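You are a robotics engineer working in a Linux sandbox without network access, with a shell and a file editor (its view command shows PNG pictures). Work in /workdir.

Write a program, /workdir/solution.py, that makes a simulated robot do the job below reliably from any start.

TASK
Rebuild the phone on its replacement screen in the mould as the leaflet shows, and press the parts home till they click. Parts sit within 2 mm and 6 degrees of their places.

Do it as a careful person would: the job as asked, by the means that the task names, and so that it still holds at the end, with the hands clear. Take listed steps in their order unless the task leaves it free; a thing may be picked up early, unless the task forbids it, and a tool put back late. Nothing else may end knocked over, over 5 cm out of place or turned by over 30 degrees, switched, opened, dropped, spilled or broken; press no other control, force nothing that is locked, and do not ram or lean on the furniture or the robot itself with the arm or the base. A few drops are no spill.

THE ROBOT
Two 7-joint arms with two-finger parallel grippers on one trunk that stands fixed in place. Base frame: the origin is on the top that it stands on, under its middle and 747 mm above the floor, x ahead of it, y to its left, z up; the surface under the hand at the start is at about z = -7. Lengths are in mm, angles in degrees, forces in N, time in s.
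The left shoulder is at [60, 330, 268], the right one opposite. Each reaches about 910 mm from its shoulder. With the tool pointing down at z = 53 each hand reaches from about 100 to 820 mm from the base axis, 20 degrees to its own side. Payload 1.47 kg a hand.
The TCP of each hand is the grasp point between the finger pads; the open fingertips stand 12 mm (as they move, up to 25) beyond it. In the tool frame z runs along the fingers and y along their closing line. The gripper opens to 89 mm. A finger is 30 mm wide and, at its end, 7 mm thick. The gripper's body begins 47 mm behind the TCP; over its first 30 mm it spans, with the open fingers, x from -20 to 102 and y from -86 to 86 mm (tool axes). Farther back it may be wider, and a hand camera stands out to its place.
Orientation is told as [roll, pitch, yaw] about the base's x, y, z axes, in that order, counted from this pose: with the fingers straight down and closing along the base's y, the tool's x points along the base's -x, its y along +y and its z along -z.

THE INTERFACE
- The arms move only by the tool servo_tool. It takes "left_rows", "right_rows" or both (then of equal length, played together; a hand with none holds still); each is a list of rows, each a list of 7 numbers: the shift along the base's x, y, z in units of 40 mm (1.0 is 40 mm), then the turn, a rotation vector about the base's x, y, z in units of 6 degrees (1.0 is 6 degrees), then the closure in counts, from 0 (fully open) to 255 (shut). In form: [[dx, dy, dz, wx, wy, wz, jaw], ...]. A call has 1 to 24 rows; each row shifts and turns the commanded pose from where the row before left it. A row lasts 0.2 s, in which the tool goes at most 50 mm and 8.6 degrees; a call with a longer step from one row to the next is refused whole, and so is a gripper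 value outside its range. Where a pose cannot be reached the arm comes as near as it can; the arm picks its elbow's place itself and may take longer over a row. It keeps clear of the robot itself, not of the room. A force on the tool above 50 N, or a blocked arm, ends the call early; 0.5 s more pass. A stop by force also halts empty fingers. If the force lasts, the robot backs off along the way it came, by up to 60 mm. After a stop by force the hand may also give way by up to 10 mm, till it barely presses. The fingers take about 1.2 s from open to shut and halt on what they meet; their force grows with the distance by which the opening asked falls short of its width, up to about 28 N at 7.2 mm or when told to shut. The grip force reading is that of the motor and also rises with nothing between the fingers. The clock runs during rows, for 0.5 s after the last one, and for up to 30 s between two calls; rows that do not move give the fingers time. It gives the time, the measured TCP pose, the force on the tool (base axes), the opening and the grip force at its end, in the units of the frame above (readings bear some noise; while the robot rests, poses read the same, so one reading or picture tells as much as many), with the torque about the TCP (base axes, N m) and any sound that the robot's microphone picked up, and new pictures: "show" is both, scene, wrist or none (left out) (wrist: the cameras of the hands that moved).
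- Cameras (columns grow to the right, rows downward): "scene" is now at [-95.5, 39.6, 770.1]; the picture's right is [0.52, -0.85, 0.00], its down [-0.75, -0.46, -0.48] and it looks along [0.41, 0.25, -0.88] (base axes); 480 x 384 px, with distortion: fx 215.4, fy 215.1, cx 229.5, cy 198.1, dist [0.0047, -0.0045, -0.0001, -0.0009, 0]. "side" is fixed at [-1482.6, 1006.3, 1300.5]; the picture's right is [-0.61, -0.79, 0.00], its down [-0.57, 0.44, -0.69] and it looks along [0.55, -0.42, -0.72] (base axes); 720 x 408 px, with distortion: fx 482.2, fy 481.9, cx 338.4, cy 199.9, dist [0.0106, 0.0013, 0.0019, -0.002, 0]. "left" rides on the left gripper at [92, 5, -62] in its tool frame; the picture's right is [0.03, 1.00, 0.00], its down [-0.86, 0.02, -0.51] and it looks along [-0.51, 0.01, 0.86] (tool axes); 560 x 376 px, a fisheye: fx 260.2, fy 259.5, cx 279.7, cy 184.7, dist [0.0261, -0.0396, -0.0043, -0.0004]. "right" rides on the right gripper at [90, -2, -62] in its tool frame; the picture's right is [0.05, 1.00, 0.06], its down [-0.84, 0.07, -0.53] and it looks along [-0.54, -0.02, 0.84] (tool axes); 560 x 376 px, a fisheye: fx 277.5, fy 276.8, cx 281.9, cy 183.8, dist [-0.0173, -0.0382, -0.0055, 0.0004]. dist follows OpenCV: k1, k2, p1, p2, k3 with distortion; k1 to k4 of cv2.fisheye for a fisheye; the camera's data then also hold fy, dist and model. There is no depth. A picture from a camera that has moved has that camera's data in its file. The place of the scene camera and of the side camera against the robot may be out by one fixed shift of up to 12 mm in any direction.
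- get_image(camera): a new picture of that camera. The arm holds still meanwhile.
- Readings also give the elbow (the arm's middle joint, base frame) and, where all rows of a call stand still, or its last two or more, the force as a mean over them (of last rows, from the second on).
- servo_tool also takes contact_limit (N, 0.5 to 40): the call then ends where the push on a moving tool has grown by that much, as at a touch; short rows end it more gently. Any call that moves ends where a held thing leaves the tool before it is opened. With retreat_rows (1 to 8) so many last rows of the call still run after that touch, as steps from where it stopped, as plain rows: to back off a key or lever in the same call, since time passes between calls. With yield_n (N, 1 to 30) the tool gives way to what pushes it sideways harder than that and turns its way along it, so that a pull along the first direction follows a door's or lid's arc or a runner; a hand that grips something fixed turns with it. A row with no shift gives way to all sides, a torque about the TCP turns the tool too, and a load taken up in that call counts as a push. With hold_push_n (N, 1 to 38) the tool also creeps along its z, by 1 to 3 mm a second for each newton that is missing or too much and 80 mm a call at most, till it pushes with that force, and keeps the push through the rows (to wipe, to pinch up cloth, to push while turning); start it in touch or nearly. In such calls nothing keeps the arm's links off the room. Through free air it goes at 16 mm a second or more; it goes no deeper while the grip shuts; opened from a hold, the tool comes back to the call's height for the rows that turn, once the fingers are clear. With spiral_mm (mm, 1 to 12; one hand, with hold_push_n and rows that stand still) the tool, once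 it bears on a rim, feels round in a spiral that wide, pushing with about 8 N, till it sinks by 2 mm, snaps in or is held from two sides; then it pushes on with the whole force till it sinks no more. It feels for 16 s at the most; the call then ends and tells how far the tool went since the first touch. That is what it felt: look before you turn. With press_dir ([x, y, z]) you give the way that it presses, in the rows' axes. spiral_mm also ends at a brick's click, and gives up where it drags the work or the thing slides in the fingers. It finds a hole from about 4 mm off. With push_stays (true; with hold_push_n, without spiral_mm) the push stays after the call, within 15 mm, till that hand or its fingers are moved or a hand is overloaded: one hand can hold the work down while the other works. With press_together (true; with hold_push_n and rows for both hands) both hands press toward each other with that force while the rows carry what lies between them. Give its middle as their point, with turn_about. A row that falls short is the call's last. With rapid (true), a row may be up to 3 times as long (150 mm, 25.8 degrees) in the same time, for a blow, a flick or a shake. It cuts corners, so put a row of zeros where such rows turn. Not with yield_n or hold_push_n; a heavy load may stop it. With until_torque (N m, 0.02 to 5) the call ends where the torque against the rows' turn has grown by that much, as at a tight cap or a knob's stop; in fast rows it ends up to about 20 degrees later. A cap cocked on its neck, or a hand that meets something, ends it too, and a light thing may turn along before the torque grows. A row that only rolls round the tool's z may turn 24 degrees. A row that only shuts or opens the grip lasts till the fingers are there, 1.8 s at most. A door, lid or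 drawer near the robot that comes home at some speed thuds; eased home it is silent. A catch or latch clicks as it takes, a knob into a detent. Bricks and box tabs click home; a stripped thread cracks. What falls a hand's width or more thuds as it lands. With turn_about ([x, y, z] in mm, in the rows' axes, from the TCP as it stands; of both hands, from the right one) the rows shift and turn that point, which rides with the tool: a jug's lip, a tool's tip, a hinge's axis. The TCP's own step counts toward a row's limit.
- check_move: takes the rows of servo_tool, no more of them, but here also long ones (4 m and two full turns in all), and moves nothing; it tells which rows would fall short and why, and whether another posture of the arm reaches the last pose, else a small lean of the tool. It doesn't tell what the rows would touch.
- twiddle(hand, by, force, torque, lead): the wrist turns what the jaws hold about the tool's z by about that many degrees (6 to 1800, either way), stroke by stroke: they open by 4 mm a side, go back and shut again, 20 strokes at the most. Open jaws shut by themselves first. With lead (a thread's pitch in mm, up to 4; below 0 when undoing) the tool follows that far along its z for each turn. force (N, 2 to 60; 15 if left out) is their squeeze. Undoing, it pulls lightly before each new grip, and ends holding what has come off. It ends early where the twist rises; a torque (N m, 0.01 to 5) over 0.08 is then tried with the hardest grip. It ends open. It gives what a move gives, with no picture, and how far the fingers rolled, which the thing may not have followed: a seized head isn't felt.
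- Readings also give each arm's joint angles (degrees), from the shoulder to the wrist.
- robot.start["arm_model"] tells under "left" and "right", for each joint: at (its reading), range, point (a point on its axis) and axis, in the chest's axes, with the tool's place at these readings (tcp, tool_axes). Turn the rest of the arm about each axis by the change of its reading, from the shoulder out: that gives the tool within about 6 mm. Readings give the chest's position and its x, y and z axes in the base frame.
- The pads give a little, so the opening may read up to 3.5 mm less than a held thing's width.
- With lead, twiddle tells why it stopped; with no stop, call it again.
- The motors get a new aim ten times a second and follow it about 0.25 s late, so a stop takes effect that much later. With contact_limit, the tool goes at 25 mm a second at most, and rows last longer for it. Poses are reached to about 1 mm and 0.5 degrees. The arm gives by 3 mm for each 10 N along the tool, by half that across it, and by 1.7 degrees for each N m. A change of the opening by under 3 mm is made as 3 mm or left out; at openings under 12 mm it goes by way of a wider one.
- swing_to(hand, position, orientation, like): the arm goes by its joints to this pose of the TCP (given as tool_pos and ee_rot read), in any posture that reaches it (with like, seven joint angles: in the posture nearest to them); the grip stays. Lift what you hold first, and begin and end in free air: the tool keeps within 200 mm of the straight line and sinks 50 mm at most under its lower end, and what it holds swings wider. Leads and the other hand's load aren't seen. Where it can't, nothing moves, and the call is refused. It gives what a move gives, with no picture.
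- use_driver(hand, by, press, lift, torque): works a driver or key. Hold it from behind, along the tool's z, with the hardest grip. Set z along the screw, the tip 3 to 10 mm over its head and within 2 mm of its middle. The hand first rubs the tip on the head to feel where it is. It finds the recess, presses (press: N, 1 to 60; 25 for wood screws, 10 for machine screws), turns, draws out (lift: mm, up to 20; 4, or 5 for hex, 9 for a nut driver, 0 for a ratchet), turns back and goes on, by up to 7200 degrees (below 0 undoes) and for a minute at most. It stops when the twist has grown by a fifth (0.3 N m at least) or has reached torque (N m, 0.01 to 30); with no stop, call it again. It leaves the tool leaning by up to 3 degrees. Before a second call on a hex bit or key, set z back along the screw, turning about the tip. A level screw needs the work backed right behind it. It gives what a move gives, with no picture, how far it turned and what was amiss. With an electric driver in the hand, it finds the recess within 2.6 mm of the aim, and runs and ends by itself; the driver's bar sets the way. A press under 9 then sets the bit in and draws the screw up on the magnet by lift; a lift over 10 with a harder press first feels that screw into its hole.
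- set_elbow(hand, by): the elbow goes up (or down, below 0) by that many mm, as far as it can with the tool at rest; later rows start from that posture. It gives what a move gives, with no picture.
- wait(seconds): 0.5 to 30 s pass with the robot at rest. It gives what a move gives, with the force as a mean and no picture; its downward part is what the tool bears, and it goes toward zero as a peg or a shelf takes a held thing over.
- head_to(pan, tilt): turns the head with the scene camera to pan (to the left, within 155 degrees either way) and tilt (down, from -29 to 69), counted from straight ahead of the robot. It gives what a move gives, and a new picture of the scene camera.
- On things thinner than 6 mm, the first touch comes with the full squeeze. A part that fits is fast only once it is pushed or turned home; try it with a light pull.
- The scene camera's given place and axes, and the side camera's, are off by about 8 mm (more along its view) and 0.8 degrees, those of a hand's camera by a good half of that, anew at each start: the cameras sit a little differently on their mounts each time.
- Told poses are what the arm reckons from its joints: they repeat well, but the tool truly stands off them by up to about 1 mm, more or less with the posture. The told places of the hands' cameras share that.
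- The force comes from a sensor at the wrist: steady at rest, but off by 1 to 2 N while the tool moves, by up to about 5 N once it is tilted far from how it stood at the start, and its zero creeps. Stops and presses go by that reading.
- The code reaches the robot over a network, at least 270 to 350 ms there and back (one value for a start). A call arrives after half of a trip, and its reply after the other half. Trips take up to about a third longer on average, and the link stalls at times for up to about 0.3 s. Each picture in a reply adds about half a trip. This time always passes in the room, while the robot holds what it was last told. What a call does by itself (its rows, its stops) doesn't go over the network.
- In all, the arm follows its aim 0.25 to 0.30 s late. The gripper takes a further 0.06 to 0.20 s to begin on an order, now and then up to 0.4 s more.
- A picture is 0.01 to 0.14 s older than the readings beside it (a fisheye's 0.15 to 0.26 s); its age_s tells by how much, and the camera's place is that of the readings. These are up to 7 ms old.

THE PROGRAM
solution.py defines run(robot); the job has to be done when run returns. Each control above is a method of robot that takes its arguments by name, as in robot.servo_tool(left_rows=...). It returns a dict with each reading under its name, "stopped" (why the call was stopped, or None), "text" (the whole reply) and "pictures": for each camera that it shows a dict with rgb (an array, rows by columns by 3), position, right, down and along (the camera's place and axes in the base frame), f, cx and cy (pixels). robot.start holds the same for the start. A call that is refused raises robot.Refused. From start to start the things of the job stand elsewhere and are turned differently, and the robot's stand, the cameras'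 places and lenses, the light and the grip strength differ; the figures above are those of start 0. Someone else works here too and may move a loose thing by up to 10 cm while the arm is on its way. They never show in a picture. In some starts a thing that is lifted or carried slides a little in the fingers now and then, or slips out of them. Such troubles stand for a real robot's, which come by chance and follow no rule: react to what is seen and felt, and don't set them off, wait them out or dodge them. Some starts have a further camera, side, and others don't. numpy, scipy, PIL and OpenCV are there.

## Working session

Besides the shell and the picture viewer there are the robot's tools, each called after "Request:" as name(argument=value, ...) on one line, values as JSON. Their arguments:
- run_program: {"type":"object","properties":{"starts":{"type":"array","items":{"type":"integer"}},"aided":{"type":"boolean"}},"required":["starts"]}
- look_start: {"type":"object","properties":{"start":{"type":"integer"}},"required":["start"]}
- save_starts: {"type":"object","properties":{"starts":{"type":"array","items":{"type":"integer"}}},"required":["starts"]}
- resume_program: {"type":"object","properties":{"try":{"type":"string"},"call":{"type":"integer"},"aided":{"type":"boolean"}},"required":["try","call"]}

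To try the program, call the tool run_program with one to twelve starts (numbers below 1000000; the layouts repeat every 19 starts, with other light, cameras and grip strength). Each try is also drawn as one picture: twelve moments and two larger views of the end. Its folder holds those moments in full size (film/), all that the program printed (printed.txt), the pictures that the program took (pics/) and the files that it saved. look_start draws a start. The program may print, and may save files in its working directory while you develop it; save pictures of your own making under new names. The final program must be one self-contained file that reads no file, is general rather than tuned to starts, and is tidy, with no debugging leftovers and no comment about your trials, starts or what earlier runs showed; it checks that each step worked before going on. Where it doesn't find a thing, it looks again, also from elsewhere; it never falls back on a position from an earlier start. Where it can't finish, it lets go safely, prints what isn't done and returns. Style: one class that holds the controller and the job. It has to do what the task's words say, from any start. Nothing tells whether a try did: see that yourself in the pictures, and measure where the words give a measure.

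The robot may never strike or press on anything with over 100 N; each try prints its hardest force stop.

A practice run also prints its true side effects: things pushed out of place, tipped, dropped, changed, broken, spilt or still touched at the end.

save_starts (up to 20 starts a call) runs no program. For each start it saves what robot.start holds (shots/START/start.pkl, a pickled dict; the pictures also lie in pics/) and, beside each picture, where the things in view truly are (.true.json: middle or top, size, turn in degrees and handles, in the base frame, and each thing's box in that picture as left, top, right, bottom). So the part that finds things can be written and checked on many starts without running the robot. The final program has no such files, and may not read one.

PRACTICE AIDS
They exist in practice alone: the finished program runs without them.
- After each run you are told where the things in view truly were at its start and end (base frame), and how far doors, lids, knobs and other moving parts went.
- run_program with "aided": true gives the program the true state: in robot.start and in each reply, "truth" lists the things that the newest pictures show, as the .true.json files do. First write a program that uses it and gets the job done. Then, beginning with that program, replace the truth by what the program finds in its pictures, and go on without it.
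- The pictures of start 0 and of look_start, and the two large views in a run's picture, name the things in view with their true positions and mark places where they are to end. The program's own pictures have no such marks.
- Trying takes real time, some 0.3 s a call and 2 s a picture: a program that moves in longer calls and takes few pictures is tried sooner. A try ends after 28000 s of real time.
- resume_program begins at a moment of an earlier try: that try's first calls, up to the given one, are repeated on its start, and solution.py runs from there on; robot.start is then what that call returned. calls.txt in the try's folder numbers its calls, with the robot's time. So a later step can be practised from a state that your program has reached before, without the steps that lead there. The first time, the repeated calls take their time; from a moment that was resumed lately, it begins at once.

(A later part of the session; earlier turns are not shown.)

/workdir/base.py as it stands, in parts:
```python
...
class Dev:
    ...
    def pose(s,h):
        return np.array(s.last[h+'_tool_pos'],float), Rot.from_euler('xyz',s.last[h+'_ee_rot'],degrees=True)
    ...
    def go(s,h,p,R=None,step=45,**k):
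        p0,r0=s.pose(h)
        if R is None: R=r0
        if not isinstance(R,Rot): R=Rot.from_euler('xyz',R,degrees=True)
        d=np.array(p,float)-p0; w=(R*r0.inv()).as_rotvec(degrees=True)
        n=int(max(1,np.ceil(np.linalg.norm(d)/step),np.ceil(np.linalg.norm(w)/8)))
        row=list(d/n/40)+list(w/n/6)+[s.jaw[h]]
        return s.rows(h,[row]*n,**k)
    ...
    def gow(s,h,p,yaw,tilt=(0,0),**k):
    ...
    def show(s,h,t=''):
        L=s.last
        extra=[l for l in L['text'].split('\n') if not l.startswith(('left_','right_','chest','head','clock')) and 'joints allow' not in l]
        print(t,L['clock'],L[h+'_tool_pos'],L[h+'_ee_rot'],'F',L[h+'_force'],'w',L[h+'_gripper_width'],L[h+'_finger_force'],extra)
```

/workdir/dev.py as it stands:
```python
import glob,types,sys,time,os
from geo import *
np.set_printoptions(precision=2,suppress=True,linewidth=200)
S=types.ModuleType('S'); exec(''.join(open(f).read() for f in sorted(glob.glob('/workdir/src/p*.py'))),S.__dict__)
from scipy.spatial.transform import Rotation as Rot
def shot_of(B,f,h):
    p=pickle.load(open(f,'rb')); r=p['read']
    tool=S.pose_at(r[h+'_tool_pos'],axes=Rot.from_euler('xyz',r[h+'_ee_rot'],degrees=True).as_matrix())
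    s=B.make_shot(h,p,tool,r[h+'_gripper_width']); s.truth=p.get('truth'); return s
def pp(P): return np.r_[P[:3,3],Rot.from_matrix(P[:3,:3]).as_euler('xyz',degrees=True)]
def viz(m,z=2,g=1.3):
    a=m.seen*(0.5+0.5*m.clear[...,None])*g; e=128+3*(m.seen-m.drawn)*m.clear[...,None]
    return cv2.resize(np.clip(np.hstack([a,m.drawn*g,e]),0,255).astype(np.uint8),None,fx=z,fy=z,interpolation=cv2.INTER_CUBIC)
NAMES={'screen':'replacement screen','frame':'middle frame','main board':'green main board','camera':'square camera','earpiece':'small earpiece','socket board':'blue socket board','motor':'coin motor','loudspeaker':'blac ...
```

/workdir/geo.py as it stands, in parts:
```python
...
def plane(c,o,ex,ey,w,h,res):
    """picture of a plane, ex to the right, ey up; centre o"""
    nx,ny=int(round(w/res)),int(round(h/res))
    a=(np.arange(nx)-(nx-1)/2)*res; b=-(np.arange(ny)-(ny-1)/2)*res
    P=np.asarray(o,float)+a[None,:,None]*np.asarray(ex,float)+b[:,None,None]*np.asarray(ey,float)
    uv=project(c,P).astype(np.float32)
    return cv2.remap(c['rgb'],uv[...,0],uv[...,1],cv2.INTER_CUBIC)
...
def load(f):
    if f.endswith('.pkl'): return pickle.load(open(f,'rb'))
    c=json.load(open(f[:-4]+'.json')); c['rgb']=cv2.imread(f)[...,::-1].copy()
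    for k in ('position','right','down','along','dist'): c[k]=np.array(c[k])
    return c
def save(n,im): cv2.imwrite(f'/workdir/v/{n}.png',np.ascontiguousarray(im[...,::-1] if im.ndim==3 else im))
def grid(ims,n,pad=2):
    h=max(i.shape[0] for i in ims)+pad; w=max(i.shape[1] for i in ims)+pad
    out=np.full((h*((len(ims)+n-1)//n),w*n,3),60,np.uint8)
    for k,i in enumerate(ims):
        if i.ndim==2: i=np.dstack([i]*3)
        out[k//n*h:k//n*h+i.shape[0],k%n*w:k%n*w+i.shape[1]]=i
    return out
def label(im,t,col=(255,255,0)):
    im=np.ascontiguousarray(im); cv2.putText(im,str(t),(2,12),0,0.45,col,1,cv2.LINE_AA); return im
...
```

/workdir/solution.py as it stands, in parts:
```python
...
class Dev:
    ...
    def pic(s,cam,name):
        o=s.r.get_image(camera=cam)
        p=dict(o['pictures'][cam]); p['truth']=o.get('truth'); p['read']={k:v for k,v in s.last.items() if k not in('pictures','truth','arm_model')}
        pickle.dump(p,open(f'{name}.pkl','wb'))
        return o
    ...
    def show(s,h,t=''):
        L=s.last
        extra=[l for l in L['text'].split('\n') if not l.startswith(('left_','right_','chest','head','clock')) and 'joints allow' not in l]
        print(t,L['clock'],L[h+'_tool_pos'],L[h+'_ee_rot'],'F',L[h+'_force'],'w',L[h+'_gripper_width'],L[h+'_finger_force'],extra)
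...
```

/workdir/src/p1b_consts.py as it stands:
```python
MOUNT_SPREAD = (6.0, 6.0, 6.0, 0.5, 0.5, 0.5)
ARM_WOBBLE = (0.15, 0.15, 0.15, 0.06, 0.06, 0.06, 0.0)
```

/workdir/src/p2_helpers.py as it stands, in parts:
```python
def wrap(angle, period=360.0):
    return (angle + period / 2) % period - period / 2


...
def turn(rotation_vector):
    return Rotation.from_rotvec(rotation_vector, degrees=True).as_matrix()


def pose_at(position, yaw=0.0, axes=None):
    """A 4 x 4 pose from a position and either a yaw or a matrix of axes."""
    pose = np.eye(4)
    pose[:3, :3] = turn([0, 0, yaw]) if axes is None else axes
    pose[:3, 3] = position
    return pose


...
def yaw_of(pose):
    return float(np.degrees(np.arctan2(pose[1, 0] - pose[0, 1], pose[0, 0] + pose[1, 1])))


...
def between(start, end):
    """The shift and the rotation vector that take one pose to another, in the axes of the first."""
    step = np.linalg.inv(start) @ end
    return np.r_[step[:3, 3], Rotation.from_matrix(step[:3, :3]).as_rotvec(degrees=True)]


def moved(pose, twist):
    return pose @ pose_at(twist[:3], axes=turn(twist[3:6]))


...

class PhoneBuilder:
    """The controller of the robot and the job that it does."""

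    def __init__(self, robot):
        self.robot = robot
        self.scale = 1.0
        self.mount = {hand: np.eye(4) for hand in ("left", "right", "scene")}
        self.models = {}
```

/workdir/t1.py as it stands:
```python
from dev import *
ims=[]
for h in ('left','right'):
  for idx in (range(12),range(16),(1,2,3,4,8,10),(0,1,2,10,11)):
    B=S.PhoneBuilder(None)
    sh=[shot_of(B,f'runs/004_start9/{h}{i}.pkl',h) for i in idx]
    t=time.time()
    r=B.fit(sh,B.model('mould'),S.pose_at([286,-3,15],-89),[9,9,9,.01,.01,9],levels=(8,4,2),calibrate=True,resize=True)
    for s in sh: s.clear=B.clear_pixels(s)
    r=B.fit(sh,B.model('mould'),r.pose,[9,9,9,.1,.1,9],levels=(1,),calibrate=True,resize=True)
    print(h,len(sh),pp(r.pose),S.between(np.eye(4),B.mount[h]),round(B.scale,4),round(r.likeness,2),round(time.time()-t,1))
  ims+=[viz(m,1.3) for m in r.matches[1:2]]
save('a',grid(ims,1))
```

View /workdir/v/a.png

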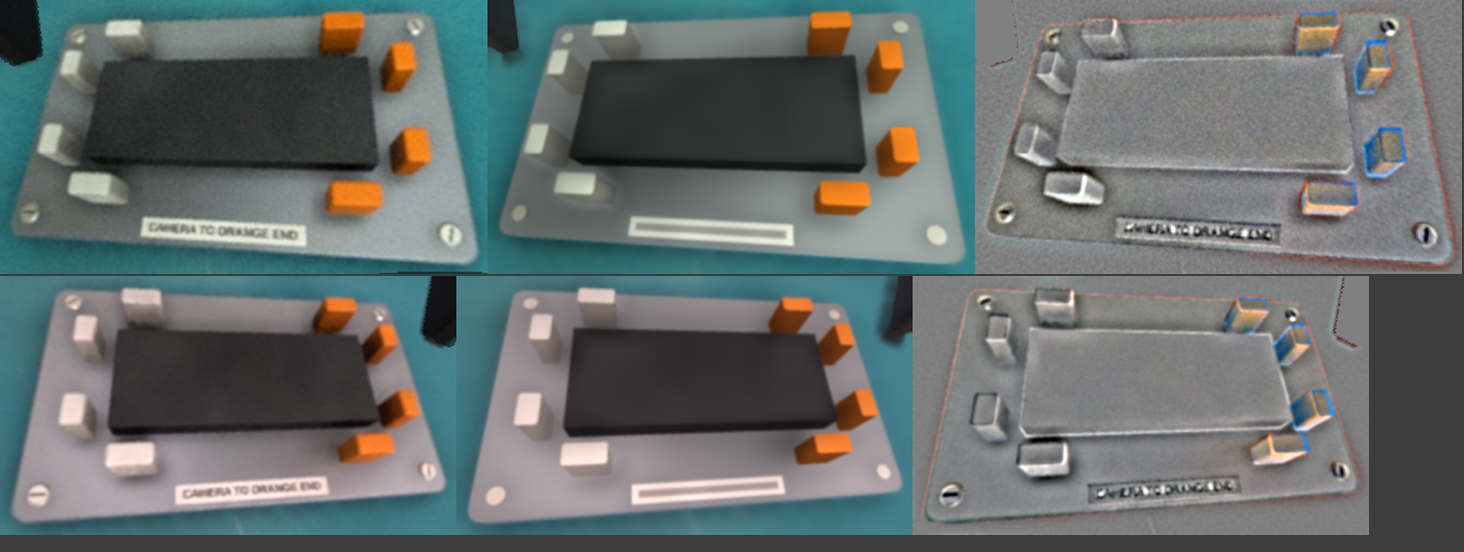

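```bash
cd /workdir
cat > e4.py <<'E'
def run(robot):
    d=Dev(robot); h='right'
    d.go(h,[300,-330,300]); d.gow(h,[380,-330,250],180)
    p0,r0=d.pose(h); print(d.last['right_joint angles'])
    first=True
    for z in (35,90,160,260):
      for w in (-165,-140,-110,-90,-60,0,60,90,110,140,165):
        rows=[[0,0,(z-250)/40,0,0,w/6,0]]+[[-100/40,0,0,0,0,0,0]]+[[-10/40,0,0,0,0,0,0]]*20
        o=robot.check_move(right_rows=rows)
        if first: print({k:v for k,v in o.items() if k!='truth'}); first=False
        print(z,w,o['text'][:150].replace('\n','|'))
    for z in (35,160,300):
        o=robot.check_move(right_rows=[[0,0,(z-250)/40,0,0,0,0],[380/40,0,0,0,0,0,0]]+[[10/40,0,0,0,0,0,0]]*20); print(z,o['text'][:150])
    print({k:v for k,v in robot.check_move(right_rows=[[1,0,0,0,0,0,0]]).items() if k!='truth'})
E
cat base.py e4.py > solution.py
```

```text
(no output)
```

Request:
run_program(starts=[9], aided=true)

```text
start 9: the program ran to its end; ended at 26 s after 51 calls; force stops 0; side effects: none; picture: runs/005_start9/film.png
truly, at the start (base frame, mm): replacement screen middle [357.0, 187.0, 11.0], turned 38.0 degrees; small earpiece middle [220.0, -326.0, 12.0], turned -82.0 degrees; coin motor middle [217.0, -382.0, 12.0], turned -84.0 degrees; middle frame middle [310.0, 268.0, 12.0], turned -134.0 degrees; green main board middle [313.0, -304.0, 11.0], turned -95.0 degrees; square camera middle [304.0, -399.0, 13.0], turned -93.0 degrees; blue socket board middle [222.0, -269.0, 11.0], turned 85.0 degrees; black loudspeaker middle [228.0, -203.0, 12.0], turned -89.0 degrees; flat battery middle [319.0, -217.0, 12.0], turned 86.0 degrees; steel shield middle [309.0, -351.0, 11.0], turned -94.0 degrees; blue rear cover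 middle [248.0, 343.0, 9.0], turned 34.0 degrees; leaflet middle [544.0, -41.0, 128.0], turned -90.0 degrees
truly, at the end (base frame, mm): replacement screen middle [357.0, 187.0, 11.0], turned 38.0 degrees; middle frame middle [310.0, 268.0, 12.0], turned -134.0 degrees; green main board middle [313.0, -304.0, 11.0], turned -95.0 degrees; square camera middle [304.0, -399.0, 13.0], turned -93.0 degrees; blue socket board middle [222.0, -269.0, 11.0], turned 85.0 degrees; black loudspeaker middle [228.0, -203.0, 12.0], turned -89.0 degrees; flat battery middle [319.0, -217.0, 12.0], turned 86.0 degrees; steel shield middle [309.0, -351.0, 11.0], turned -94.0 degrees; blue rear cover middle [248.0, 343.0, 9.0], turned 34.0 degrees; leaflet middle [544.0, -41.0, 128.0], turned -90.0 degrees; component rest middle [266.0, -295.0, 3.0], turned -93.0 degrees
s body; short by 9.0 mm and 0.0 
160 165 right hand would fall short: row 8, 9, 10, 11, 12, 13, 14, 15, 16, 17, 18, 19, 20, 21, 22 (row 8: the arm would meet the robot's body; short by 13.0 m
260 -165 right hand would fall short: row 16, 17, 18, 19, 20, 21, 22 (row 16: the arm would meet the robot's body; short by 10.0 mm and 0.0 degrees; no clear p
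260 -140 right hand would fall short: row 14, 15, 16, 17, 18, 19, 20, 21, 22 (row 14: the arm would meet the robot's body; short by 10.0 mm and 0.0 degrees; no
260 -110 right hand would fall short: row 12, 13, 14, 15, 16, 17, 18, 19, 20, 21, 22 (row 12: the arm would meet the robot's body; short by 10.0 mm and 0.0 deg
260 -90 right hand would fall short: row 12, 13, 14, 15, 16, 17, 18, 19, 20, 21, 22 (row 12: the arm would meet the robot's body; short by 6.0 mm and 0.0 degr
260 -60 right hand would fall short: row 12, 13, 14, 15, 16, 17, 18, 19, 20, 21, 22 (row 12: the arm would meet the robot's body; short by 4.0 mm and 0.0 degr
260 0 right hand would fall short: row 17, 18, 19, 20, 21, 22 (row 17: the arm would meet the robot's body; short by 10.0 mm and 0.0 degrees; no clear postu
260 60 right hand would fall short: row 13, 14, 15, 16, 17, 18, 19, 20, 21, 22 (row 13: the arm would meet the robot's body; short by 10.0 mm and 0.0 degrees
260 90 right hand would fall short: row 11, 12, 13, 14, 15, 16, 17, 18, 19, 20, 21, 22 (row 11: the arm would meet the robot's body; short by 5.0 mm and 0.0 
260 110 right hand would fall short: row 11, 12, 13, 14, 15, 16, 17, 18, 19, 20, 21, 22 (row 11: the arm would meet the robot's body; short by 5.0 mm and 0.0 
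260 140 right hand would fall short: row 13, 14, 15, 16, 17, 18, 19, 20, 21, 22 (row 13: the arm would meet the robot's body; short by 8.0 mm and 0.0 degrees;
260 165 right hand would fall short: row 15, 16, 17, 18, 19, 20, 21, 22 (row 15: the arm would meet the robot's body; short by 4.0 mm and 0.0 degrees; no clea
35 right hand would fall short: row 5, 6, 7, 8, 9, 10, 11, 12, 13, 14, 15, 16, 17, 18, 19, 20, 21, 22 (row 5: the arm is stretched; short by 6.0 mm and 0
160 right hand would fall short: row 4, 5, 6, 7, 8, 9, 10, 11, 12, 13, 14, 15, 16, 17, 18, 19, 20, 21, 22 (row 4: the arm is stretched; short by 11.0 mm a
300 right hand would fall short: row 2, 3, 4, 5, 6, 7, 8, 9, 10, 11, 12, 13, 14, 15, 16, 17, 18, 19, 20, 21, 22 (row 2: the arm is stretched; short by 38.
{'stopped': None, 'text': 'every row is in reach', 'every row is in reach': '', 'pictures': {}}
```

Request:
save_starts(starts=[28,47,66,23,42,29,48,20,39,22,41,33])

```text
shots/28: start.pkl, pics/000_scene.true.json, pics/000_right.true.json, pics/000_left.true.json, pics/000_side.true.json
shots/47: start.pkl, pics/000_scene.true.json, pics/000_right.true.json, pics/000_left.true.json, pics/000_side.true.json
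shots/66: start.pkl, pics/000_scene.true.json, pics/000_right.true.json, pics/000_left.true.json, pics/000_side.true.json
shots/23: start.pkl, pics/000_scene.true.json, pics/000_right.true.json, pics/000_left.true.json, pics/000_side.true.json
shots/42: start.pkl, pics/000_scene.true.json, pics/000_right.true.json, pics/000_left.true.json, pics/000_side.true.json
shots/29: start.pkl, pics/000_scene.true.json, pics/000_right.true.json, pics/000_left.true.json, pics/000_side.true.json
shots/48: start.pkl, pics/000_scene.true.json, pics/000_right.true.json, pics/000_left.true.json, pics/000_side.true.json
shots/20: start.pkl, pics/000_scene.true.json, pics/000_right.true.json, pics/000_left.true.json, pics/000_side.true.json
shots/39: start.pkl, pics/000_scene.true.json, pics/000_right.true.json, pics/000_left.true.json, pics/000_side.true.json
shots/22: start.pkl, pics/000_scene.true.json, pics/000_right.true.json, pics/000_left.true.json, pics/000_side.true.json
shots/41: start.pkl, pics/000_scene.true.json, pics/000_right.true.json, pics/000_left.true.json, pics/000_side.true.json
shots/33: start.pkl, pics/000_scene.true.json, pics/000_right.true.json, pics/000_left.true.json, pics/000_side.true.json
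```

```bash
cd /workdir; head -1 runs/005_start9/printed.txt | cut -c1-420; python3 - <<'E'
import re,collections
T=collections.defaultdict(list)
for l in open('runs/005_start9/printed.txt'):
    m=re.match(r'(\d+) (-?\d+) .*?short: row (\d+)',l)
    if m: T[m[1]].append((int(m[2]),220-10*(int(m[3])-3)))
for k in T: print(k,T[k])
E
sed -n 2p runs/005_start9/printed.txt | cut -c1-500
cat > leafs.py <<'E'
from dev import *
def truth(s):
    T={}
    for f in glob.glob(f'shots/{s}/pics/*.true.json'):
        for t in json.load(open(f))['things']: T[t['name']]=t
    return T
if __name__=='__main__':
  ims=[]
  for s in sorted(map(int,os.listdir('shots')),key=lambda s:(s%19,s)):
    T=truth(s); t=T['leaflet']; d=pickle.load(open(f'shots/{s}/start.pkl','rb'))
    if s%19 in(9,4): print(s,[(T[n]['centre'],T[n]['yaw'],T[n]['size'][0]) for n in ('middle frame','flat battery','leaflet')])
    assert all(x['tilt']==0 for x in T.values())
    a=np.radians(t['yaw']); ex=np.array([np.cos(a),np.sin(a),0]); n=np.array([-ex[1],ex[0],0]); W,D,H=t['size']
    up=n*D/2+[0,0,H]; L=np.linalg.norm(up)
    im=plane(d['pictures']['scene'],np.array(t['centre'])-n*D/4,ex,up/L,W*1.08,L*1.1,W/290).astype(float)
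    ims.append(label(np.clip(im/np.percentile(im,90,axis=(0,1))*230,0,255).astype(np.uint8),s,(255,0,0)))
  save('a',grid(ims[:30],6))
E
python3 leafs.py
```

```text
[0.8, -30.3, -0.7, 141.1, -0.3, 69.2, 0.6]
35 [(-165, 210), (-140, 210), (-110, 170), (-90, 170), (-60, 170), (0, 180), (60, 170), (90, 170), (110, 170), (140, 170), (165, 180)]
90 [(-165, 190), (-140, 170), (-110, 150), (-90, 160), (-60, 150), (0, 150), (60, 150), (90, 160), (110, 160), (140, 150), (165, 180)]
160 [(-165, 170), (-140, 140), (-110, 140), (-90, 150), (-60, 130), (0, 130), (60, 130), (90, 150), (110, 140), (140, 140), (165, 170)]
260 [(-165, 90), (-140, 110), (-110, 130), (-90, 130), (-60, 130), (0, 80), (60, 120), (90, 140), (110, 140), (140, 120), (165, 100)]
{'stopped': None, 'text': "right hand would fall short: row 4, 5, 6, 7, 8, 9, 10, 11, 12, 13, 14, 15, 16, 17, 18, 19, 20, 21, 22 (row 4: the arm would meet the robot's body; short by 9.0 mm and 0.0 degrees; no clear posture reaches the last pose from here)", 'right hand would fall short': "row 4, 5, 6, 7, 8, 9, 10, 11, 12, 13, 14, 15, 16, 17, 18, 19, 20, 21, 22 (row 4: the arm would meet the robot's body; short by 9.0 mm and 0.0 degrees; no clear posture reaches the last pose from here)", 'pictu
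4 [([281.0, 247.0, 11.0], 148.0, 122.0), ([286.0, -211.0, 12.0], -72.0, 59.0), ([560.0, 37.0, 124.0], -87.0, 406.0)]
23 [([281.0, 247.0, 11.0], 148.0, 122.0), ([286.0, -211.0, 12.0], -72.0, 59.0), ([560.0, 37.0, 124.0], -87.0, 406.0)]
42 [([281.0, 247.0, 11.0], 148.0, 122.0), ([286.0, -211.0, 12.0], -72.0, 59.0), ([560.0, 37.0, 124.0], -87.0, 406.0)]
9 [([310.0, 268.0, 12.0], -134.0, 118.0), ([319.0, -217.0, 12.0], 86.0, 57.0), ([544.0, -41.0, 128.0], -90.0, 419.0)]
28 [([310.0, 268.0, 12.0], -134.0, 118.0), ([319.0, -217.0, 12.0], 86.0, 57.0), ([544.0, -41.0, 128.0], -90.0, 419.0)]
47 [([310.0, 268.0, 12.0], -134.0, 118.0), ([319.0, -217.0, 12.0], 86.0, 57.0), ([544.0, -41.0, 128.0], -90.0, 419.0)]
66 [([310.0, 268.0, 12.0], -134.0, 118.0), ([319.0, -217.0, 12.0], 86.0, 57.0), ([544.0, -41.0, 128.0], -90.0, 419.0)]
```

View /workdir/v/a.png

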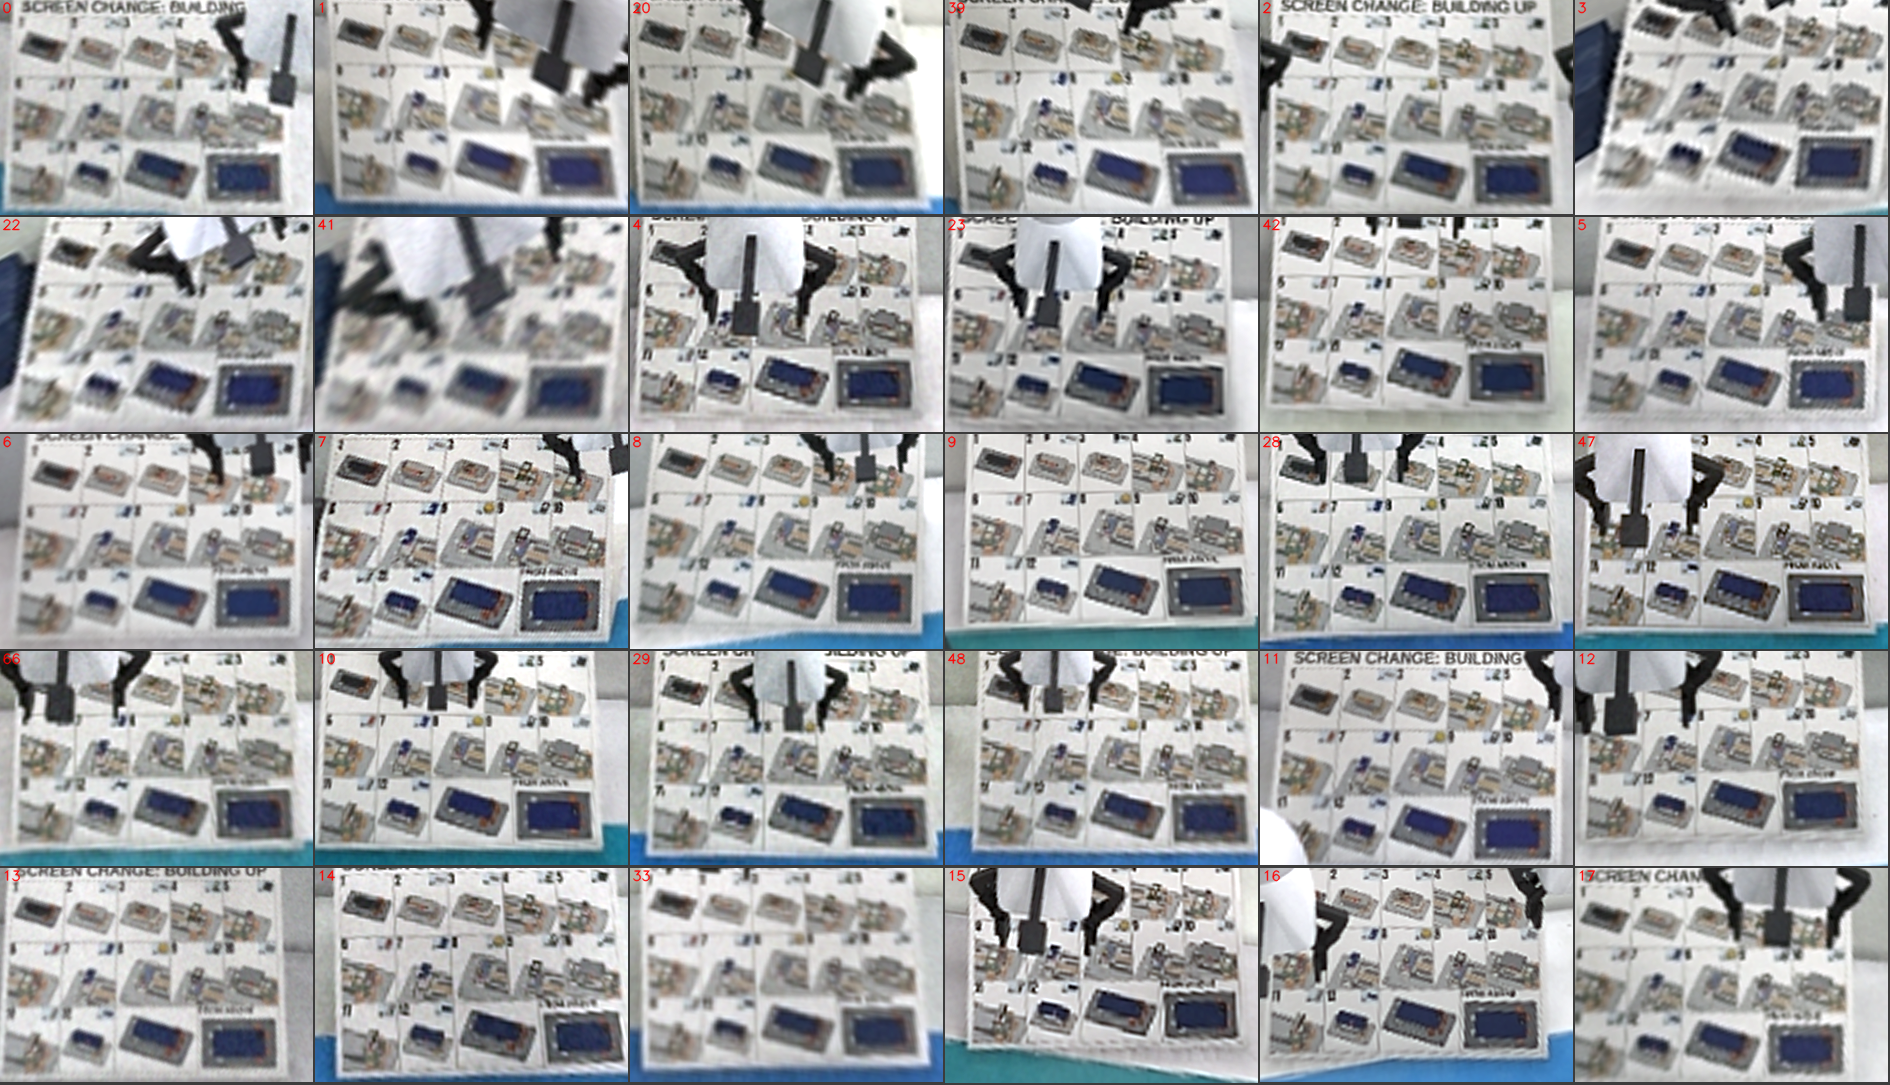

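```bash
cd /workdir
python3 - <<'E'
import pickle,os
for s in sorted(map(int,os.listdir('/workdir/shots'))):
    d=pickle.load(open(f'/workdir/shots/{s}/start.pkl','rb'))
    for h in('left','right'):
        q=d[h+'_joint angles']
        if abs(q[2])>30 or abs(q[4])>20 or abs(q[6])>160: print(s,h,q,d[h+'_tool_pos'])
E
cat > e5.py <<'E'
import re
def run(robot):
    d=Dev(robot); h='right'
    d.go(h,[300,-330,300]); d.gow(h,[320,-330,160],90)
    print(d.last['right_joint angles'])
    d.last=robot.swing_to(hand=h,position=[260,-330,160],orientation=[0,0,90],like=[0,-20,0,130,170,-60,-90]); d.show(h); print(d.last['right_joint angles'],d.last['right_elbow'])
    for z in (35,90,160,260):
      out=[]
      for w in (15,40,65,90,115,140,180,220,245,270,295,320,345):
        rows=[[0,0,(z-160)/40,0,0,(w-270)/6,0]]+[[-10/40,0,0,0,0,0,0]]*20
        o=robot.check_move(right_rows=rows)
        m=re.search(r'short: row (\d+)',o['text']); out.append((w,270-10*int(m[1]) if m else 0))
      print(z,out)
    for r,z,yaw in ((220,100,90),(160,100,90),(130,60,90),(115,50,90),(130,60,150),(130,60,178),(250,60,178),(450,120,90)):
        d.go(h,[60+r,-330,z],[0,0,yaw]); d.show(h); print(d.last['right_joint angles'],d.last['right_elbow'])
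E
cat base.py e5.py > solution.py
```

```text
1 right [-70.3, -23.3, 39.3, 125.4, 15.2, 73.6, 142.3] [413.8, -489.2, 281.4]
2 right [73.6, -43.1, -63.1, 127.4, -38.5, 78.7, -152.7] [452.2, -367.1, 243.4]
4 right [-73.6, -19.0, 44.7, 120.3, 13.8, 74.0, 145.6] [439.9, -487.1, 287.8]
7 left [61.7, -52.8, -39.8, 131.7, -30.8, 93.1, -146.9] [359.4, 337.4, 315.6]
10 right [70.3, -56.8, -49.9, 131.5, -39.8, 92.3, -144.6] [389.0, -356.8, 283.5]
12 right [60.0, -48.5, -33.4, 127.8, -24.4, 95.0, -145.9] [348.0, -304.8, 348.8]
14 right [-54.7, -23.3, 32.2, 118.3, 12.3, 81.9, 153.6] [427.9, -427.4, 334.7]
15 right [-60.7, -27.0, 41.4, 120.5, 17.7, 80.9, 154.6] [436.8, -389.0, 318.6]
16 right [63.4, -36.4, -36.0, 125.1, -20.5, 85.9, -145.5] [388.8, -251.5, 330.5]
23 right [-55.4, -32.2, 31.0, 128.1, 16.2, 80.6, 148.9] [391.6, -419.3, 310.7]
28 right [-54.4, -31.8, 31.1, 122.5, 16.0, 85.6, 151.6] [397.1, -402.5, 342.7]
39 right [-55.7, -28.7, 33.1, 130.9, 15.8, 74.2, 149.8] [404.6, -425.9, 278.3]
41 left [-74.4, -17.8, 46.5, 122.7, 13.6, 70.2, 146.0] [443.8, 488.7, 266.3]
42 right [-59.8, -25.0, 42.1, 118.8, 16.7, 80.7, 156.8] [445.9, -383.7, 321.0]
47 right [-52.6, -42.8, 31.2, 131.2, 20.5, 87.3, 150.3] [360.5, -366.3, 323.0]
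```

Request:
run_program(starts=[9], aided=true)

```text
start 9: the program crashed; ended at 8 s after 4 calls; force stops 0; side effects: none; picture: runs/007_start9/film.png
truly, at the start (base frame, mm): replacement screen middle [357.0, 187.0, 11.0], turned 38.0 degrees; small earpiece middle [220.0, -326.0, 12.0], turned -82.0 degrees; coin motor middle [217.0, -382.0, 12.0], turned -84.0 degrees; middle frame middle [310.0, 268.0, 12.0], turned -134.0 degrees; green main board middle [313.0, -304.0, 11.0], turned -95.0 degrees; square camera middle [304.0, -399.0, 13.0], turned -93.0 degrees; blue socket board middle [222.0, -269.0, 11.0], turned 85.0 degrees; black loudspeaker middle [228.0, -203.0, 12.0], turned -89.0 degrees; flat battery middle [319.0, -217.0, 12.0], turned 86.0 degrees; steel shield middle [309.0, -351.0, 11.0], turned -94.0 degrees; blue rear cover middle [248.0, 343.0, 9.0], turned 34.0 degrees; leaflet middle [544.0, -41.0, 128.0], turned -90.0 degrees
truly, at the end (base frame, mm): replacement screen middle [357.0, 187.0, 11.0], turned 38.0 degrees; small earpiece middle [220.0, -326.0, 12.0], turned -82.0 degrees; middle frame middle [310.0, 268.0, 12.0], turned -134.0 degrees; green main board middle [313.0, -304.0, 11.0], turned -95.0 degrees; square camera middle [304.0, -399.0, 13.0], turned -93.0 degrees; blue socket board middle [222.0, -269.0, 11.0], turned 85.0 degrees; black loudspeaker middle [228.0, -203.0, 12.0], turned -89.0 degrees; flat battery middle [319.0, -217.0, 12.0], turned 86.0 degrees; steel shield middle [309.0, -351.0, 11.0], turned -94.0 degrees; blue rear cover middle [248.0, 343.0, 9.0], turned 34.0 degrees; leaflet middle [544.0, -41.0, 128.0], turned -90.0 degrees; component rest middle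 [266.0, -295.0, 3.0], turned -93.0 degrees
[-129.0, -115.5, 26.0, 137.8, 51.6, 150.1, 175.7]
Traceback (most recent call last):
  File "solution.py", line 51, in run
    d.last=robot.swing_to(hand=h,position=[260,-330,160],orientation=[0,0,90],like=[0,-20,0,130,170,-60,-90]); d.show(h); print(d.last['right_joint angles'],d.last['right_elbow'])
           ~~~~~~~~~~~~~~^^^^^^^^^^^^^^^^^^^^^^^^^^^^^^^^^^^^^^^^^^^^^^^^^^^^^^^^^^^^^^^^^^^^^^^^^^^^^^^^^^^^
Refused: it found no way there; nothing moved
```

```bash
cd /workdir; python3 - <<'E'
s=open('src/p2_helpers.py').read()
i=s.index('class PhoneBuilder')
s=s[:i]+'''class PhoneBuilder:
    """The controller of the robot and the job that it does."""

    def __init__(self, robot):
        self.robot = robot
        self.reading = robot.start
        self.aim = {hand: self.tool(hand) for hand in HANDS}
        self.jaw = {hand: 0 for hand in HANDS}
        self.heard = []
        self.scale = 1.0
        self.mount = {camera: np.eye(4) for camera in HANDS + ("scene",)}
        self.models = {}
'''
open('src/p2_helpers.py','w').write(s)
E
cat >> src/p1b_consts.py <<'E'
HANDS = ("left", "right")
SIDE = {"left": 1, "right": -1}
FULL_OPENING = 88.8
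E
cat >> dev.py <<'E'
def fake(s=9): return S.PhoneBuilder(types.SimpleNamespace(start=pickle.load(open(f'/workdir/shots/{s}/start.pkl','rb'))))
E
cat > src/p4_motion.py <<'E'

    # ---- Arms ----

    def tool(self, hand):
        """The measured pose of a TCP; its axes are those of the base when the fingers point down at yaw 0."""
        axes = Rotation.from_euler("xyz", self.reading[hand + "_ee_rot"], degrees=True).as_matrix()
        return pose_at(self.reading[hand + "_tool_pos"], axes=axes)

    def opening(self, hand):
        return float(self.reading[hand + "_gripper_width"])

    def joints(self, hand):
        return np.array(self.reading[hand + "_joint angles"], float)

    def shoulder(self, hand):
        return np.array(self.robot.start["arm_model"][hand]["point"][0][:2], float)

    def polar(self, hand, position):
        """The distance and the bearing of a place from a shoulder."""
        x, y = np.asarray(position)[:2] - self.shoulder(hand)
        return float(np.hypot(x, y)), float(np.degrees(np.arctan2(y, x)))

    def around(self, hand, distance, bearing, z):
        return np.r_[self.shoulder(hand) + distance * turn([0, 0, bearing])[:2, 0], z]

    def is_tucked(self, hand):
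        """Whether the wrist is turned over, so that the hand hangs under the forearm and reaches close in."""
        return bool(abs(self.joints(hand)[4]) > 110)

    def wrist_for(self, hand, pose, tucked):
        """The angle of the last joint that a pose takes with the elbow up, counted like a yaw."""
        return wrap(yaw_of(pose) - self.polar(hand, pose[:3, 3])[1] + (0 if tucked else 180))

    def wrist_now(self, hand):
        joint = SIDE[hand] * self.joints(hand)[6]
        return joint + wrap(self.wrist_for(hand, self.aim[hand], self.is_tucked(hand)) - joint)

    def note(self, reply):
        """Keeps the readings and the sounds of a reply."""
        self.reading = reply
        for line in reply["text"].split("\n"):  # DEV
            if not line.startswith(("left_", "right_", "chest", "head", "clock")) and "joints allow" not in line:  # DEV
                print("     |", reply["clock"], line.replace("the force on the tool changed by as much as was asked; the commanded pose now lies on the row's line, as far along as the tool got", "touch")[:260])  # DEV
        return reply

    def rows_to(self, hand, poses):
        rows, last = [], self.aim[hand]
        for pose in poses:
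            spin = Rotation.from_matrix(pose[:3, :3] @ last[:3, :3].T).as_rotvec(degrees=True)
            rows.append([float(v) for v in np.r_[(pose[:3, 3] - last[:3, 3]) / 40, spin / 6]] + [self.jaw[hand]])
            last = pose
        return rows

    def play(self, hand, poses, show=None, **options):
        """Takes a hand through poses, one a row. Tells whether it got to the last."""
        for first in range(0, len(poses), 24):
            chunk = poses[first:first + 24]
            if show and first + 24 >= len(poses):
                options["show"] = show
            reply = self.note(self.robot.servo_tool(**{hand + "_rows": self.rows_to(hand, chunk)}, **options))
            self.aim[hand] = chunk[-1].copy()
            short = "out of reach" in reply["text"] and np.abs(between(chunk[-1], self.tool(hand))).max() > 1.5
            if reply["stopped"] or short:
                self.aim[hand] = self.tool(hand)
                return False
        return True

    @staticmethod
    def line(start, end, stride):
        """Poses that lead straight from one pose to another."""
        twist = between(start, end)
        count = int(max(np.linalg.norm(twist[:3]) / stride, np.linalg.norm(twist[3:]) / min(8.0, stride))) + 1
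        return [moved(start, twist * k / count) for k in range(1, count + 1)]

    def crossing(self, hand, start, end, wrist, stride):
        """Poses from one pose to another that keep off the arm's own base and the stop of its last joint."""
        (near, bearing), (far, end_bearing) = self.polar(hand, start[:3, 3]), self.polar(hand, end[:3, 3])
        spin = self.wrist_for(hand, end, self.is_tucked(hand)) - wrist
        lean = [Rotation.from_matrix(turn([0, 0, -yaw_of(p)]) @ p[:3, :3]).as_rotvec(degrees=True)
                for p in (start, end)]
        shares = np.linspace(0, 1, 101)
        points = start[:3, 3] + np.outer(shares, end[:3, 3] - start[:3, 3])
        reach, bearings = np.array([self.polar(hand, point) for point in points]).T
        reach = np.maximum(reach, np.interp(shares, [0, 1], [min(near, 250), min(far, 250)]))
        points = np.array([self.around(hand, *place) for place in zip(reach, bearings, points[:, 2])])
        track = np.c_[points, yaw_of(start) + bearings - bearing + spin * shares,
                      lean[0] + np.outer(shares, lean[1] - lean[0])]
        steps = np.diff(track, axis=0)
        effort = np.r_[0, np.cumsum(np.maximum(np.linalg.norm(steps[:, :3], axis=1) / stride,
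                                               np.linalg.norm(steps[:, 3:], axis=1) / 7.5) + 1e-9)]
        marks = np.linspace(0, effort[-1], int(effort[-1]) + 2)[1:]
        track = np.array([np.interp(marks, effort, column) for column in track.T]).T
        return [pose_at(row[:3], axes=turn([0, 0, row[3]]) @ turn(row[4:])) for row in track]

    def route(self, hand, goal, height, start=None, stride=40.0):
        """Poses that lead up to a height if need be, across and down to a goal."""
        wrist = self.wrist_now(hand) if start is None else self.wrist_for(hand, start, self.is_tucked(hand))
        start = self.aim[hand] if start is None else start
        above_start, above_goal = start.copy(), goal.copy()
        above_start[2, 3], above_goal[2, 3] = max(start[2, 3], height), max(goal[2, 3], height)
        poses = self.line(start, above_start, 20.0) if start[2, 3] < height else []
        poses += self.crossing(hand, above_start, above_goal, wrist, stride)
        return poses + ([above_goal] + self.line(above_goal, goal, 15.0) if goal[2, 3] < height else [])

    def swing(self, hand, pose, tucked):
        """Takes an arm by its joints to a pose, with the elbow up and the wrist turned over or not."""
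        bearing = self.polar(hand, pose[:3, 3])[1]
        like = [-SIDE[hand] * bearing, -15, 0, 140, 0, 55, SIDE[hand] * self.wrist_for(hand, pose, tucked)]
        if tucked:
            like[1:6] = 0, 0, 130, 175, -50
        try:
            self.note(self.robot.swing_to(hand=hand, position=[float(v) for v in pose[:3, 3]],
                                          orientation=[0.0, 0.0, yaw_of(pose)], like=[float(v) for v in like]))
        except self.robot.Refused as refusal:
            print("swing refused", refusal)  # DEV
            return False
        self.aim[hand] = self.tool(hand) if self.reading["stopped"] else pose.copy()
        return self.is_tucked(hand) == tucked
E
cat > build.sh <<'E'
#!/bin/bash
# build.sh [experiment.py]  -> solution.py
cd /workdir; cat src/p*.py $1 > solution.py; python3 -m py_compile solution.py
E
chmod +x build.sh
cat > e5.py <<'E'


import re
def run(robot):
    B=PhoneBuilder(robot); h='right'
    def go(r,az,z,w):
        ok=B.play(h,B.route(h,pose_at(B.around(h,r,az,z),az+w+180),0)); print((r,az,z,w),ok,B.reading['clock'],B.joints(h),B.reading[h+'_elbow'])
    go(300,0,300,-90)
    print(B.swing(h,B.aim[h],False),B.reading['clock'],B.joints(h))
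    go(280,0,180,-90)
    print(B.swing(h,pose_at(B.around(h,200,0,180),90),True),B.reading['clock'],B.joints(h))
    for z in (35,90,160,260):
      out=[]
      for w in (15,40,65,90,115,140,180,220,245,270,295,320,345):
        rows=[[0,0,(z-180)/40,0,0,(w-270)/6,0]]+[[-10/40,0,0,0,0,0,0]]*20
        o=robot.check_move(right_rows=rows)
        m=re.search(r'short: row (\d+)',o['text']); out.append((w,220-10*int(m[1]) if m else 0))
      print(z,out)
    for a in ((160,0,100,-90),(130,0,60,-90),(115,0,50,-90),(130,0,60,-30),(130,0,60,-3),(250,0,60,-3),(450,50,120,-90),(550,70,60,-90),(200,0,180,-90)): go(*a)
    print(B.swing(h,pose_at(B.around(h,280,0,180),90),False),B.reading['clock'],B.joints(h))
E
./build.sh e5.py
```

```text
(no output)
```

Request:
run_program(starts=[9], aided=true)

```text
start 9: the program ran to its end; ended at 48 s after 66 calls; force stops 0; side effects: none; picture: runs/008_start9/film.png
truly, at the start (base frame, mm): replacement screen middle [357.0, 187.0, 11.0], turned 38.0 degrees; small earpiece middle [220.0, -326.0, 12.0], turned -82.0 degrees; coin motor middle [217.0, -382.0, 12.0], turned -84.0 degrees; middle frame middle [310.0, 268.0, 12.0], turned -134.0 degrees; green main board middle [313.0, -304.0, 11.0], turned -95.0 degrees; square camera middle [304.0, -399.0, 13.0], turned -93.0 degrees; blue socket board middle [222.0, -269.0, 11.0], turned 85.0 degrees; black loudspeaker middle [228.0, -203.0, 12.0], turned -89.0 degrees; flat battery middle [319.0, -217.0, 12.0], turned 86.0 degrees; steel shield middle [309.0, -351.0, 11.0], turned -94.0 degrees; blue rear cover middle [248.0, 343.0, 9.0], turned 34.0 degrees; leaflet middle [544.0, -41.0, 128.0], turned -90.0 degrees
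truly, at the end (base frame, mm): replacement screen middle [357.0, 187.0, 11.0], turned 38.0 degrees; small earpiece middle [220.0, -326.0, 12.0], turned -82.0 degrees; coin motor middle [217.0, -382.0, 12.0], turned -84.0 degrees; middle frame middle [310.0, 268.0, 12.0], turned -134.0 degrees; green main board middle [313.0, -304.0, 11.0], turned -95.0 degrees; square camera middle [304.0, -399.0, 13.0], turned -93.0 degrees; blue socket board middle [222.0, -269.0, 11.0], turned 85.0 degrees; black loudspeaker middle [228.0, -203.0, 12.0], turned -89.0 degrees; flat battery middle [319.0, -217.0, 12.0], turned 86.0 degrees; steel shield middle [309.0, -351.0, 11.0], turned -94.0 degrees; blue rear cover middle [248.0, 343.0, 9.0], turned 34.0 degrees; component rest middle [266.0, -295.0, 3.0], turned -93.0 degrees; leaflet middle [544.0, -41.0, 128.0], turned -90.0 degrees
.8 -81.5]
35 [(15, 130), (40, 130), (65, 160), (90, 170), (115, 160), (140, 130), (180, 190), (220, 130), (245, 160), (270, 170), (295, 160), (320, 130), (345, 130)]
90 [(15, 130), (40, 120), (65, 150), (90, 160), (115, 150), (140, 130), (180, 180), (220, 130), (245, 150), (270, 160), (295, 150), (320, 120), (345, 130)]
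160 [(15, 130), (40, 130), (65, 140), (90, 150), (115, 140), (140, 140), (180, 180), (220, 140), (245, 140), (270, 150), (295, 140), (320, 120), (345, 140)]
260 [(15, 120), (40, 100), (65, 130), (90, 140), (115, 130), (140, 120), (180, 90), (220, 100), (245, 130), (270, 140), (295, 130), (320, 120), (345, 90)]
(160, 0, 100, -90) True 28.6 [ 17.7 -19.1 -13.4 159.2 172.8 -39.4 -79.5] [19.1, -356.0, 562.1]
     | 29.7 right hand out of reach, approached as far as the arm can: row 1 (row 1: the arm would meet the robot's body; short by 23.0 mm and 0.0 degrees)
(130, 0, 60, -90) False 29.7 [ 17.7 -19.1 -13.4 159.4 172.8 -39.3 -79.4] [17.9, -355.9, 562.0]
     | 30.7 right hand out of reach, approached as far as the arm can: row 1 (row 1: the arm would meet the robot's body; short by 33.0 mm and 0.0 degrees)
(115, 0, 50, -90) False 30.7 [ 17.7 -19.1 -13.4 159.3 172.8 -39.3 -79.4] [17.9, -355.9, 562.0]
     | 31.8 right hand out of reach, approached as far as the arm can: row 1 (row 1: the arm would meet the robot's body; short by 6.0 mm and 7.0 degrees)
(130, 0, 60, -30) False 31.8 [ 17.7 -19.1 -13.4 159.3 172.8 -39.3 -79.4] [17.9, -355.9, 562.0]
     | 32.8 right hand out of reach, approached as far as the arm can: row 1 (row 1: the arm would meet the robot's body; short by 4.0 mm and 7.0 degrees)
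(130, 0, 60, -3) False 32.8 [ 17.7 -19.1 -13.4 159.3 172.8 -39.3 -79.4] [17.9, -355.9, 562.0]
(250, 0, 60, -3) True 36.2 [ 112.2  -17.6 -101.3  144.5  149.8  -36.4 -141.4] [145.0, -402.3, 543.9]
     | 39.0 right hand out of reach, approached as far as the arm can: row 9 (row 9: joint 1 at its end (1 is at the shoulder); short by 38.0 mm and 6.0 degrees)
(450, 50, 120, -90) False 39.0 [175.5 -68.7 -90.2 108.5 110.7 -83.1 -43.4] [336.0, -299.1, 374.0]
     | 40.1 right hand out of reach, approached as far as the arm can: row 1 (row 1: joint 1 at its end (1 is at the shoulder); short by 39.0 mm and 3.0 degrees)
(550, 70, 60, -90) False 40.1 [175.6 -68.6 -90.3 108.4 110.7 -83.1 -43.5] [336.0, -297.9, 374.9]
(200, 0, 180, -90) True 43.8 [ 94.8 -61.9 -54.  152.1 133.1 -80.1 -17.8] [123.0, -569.0, 433.0]
True 47.7 [ -0.6 -35.9   0.6 156.8   0.4  59.   90. ]
```

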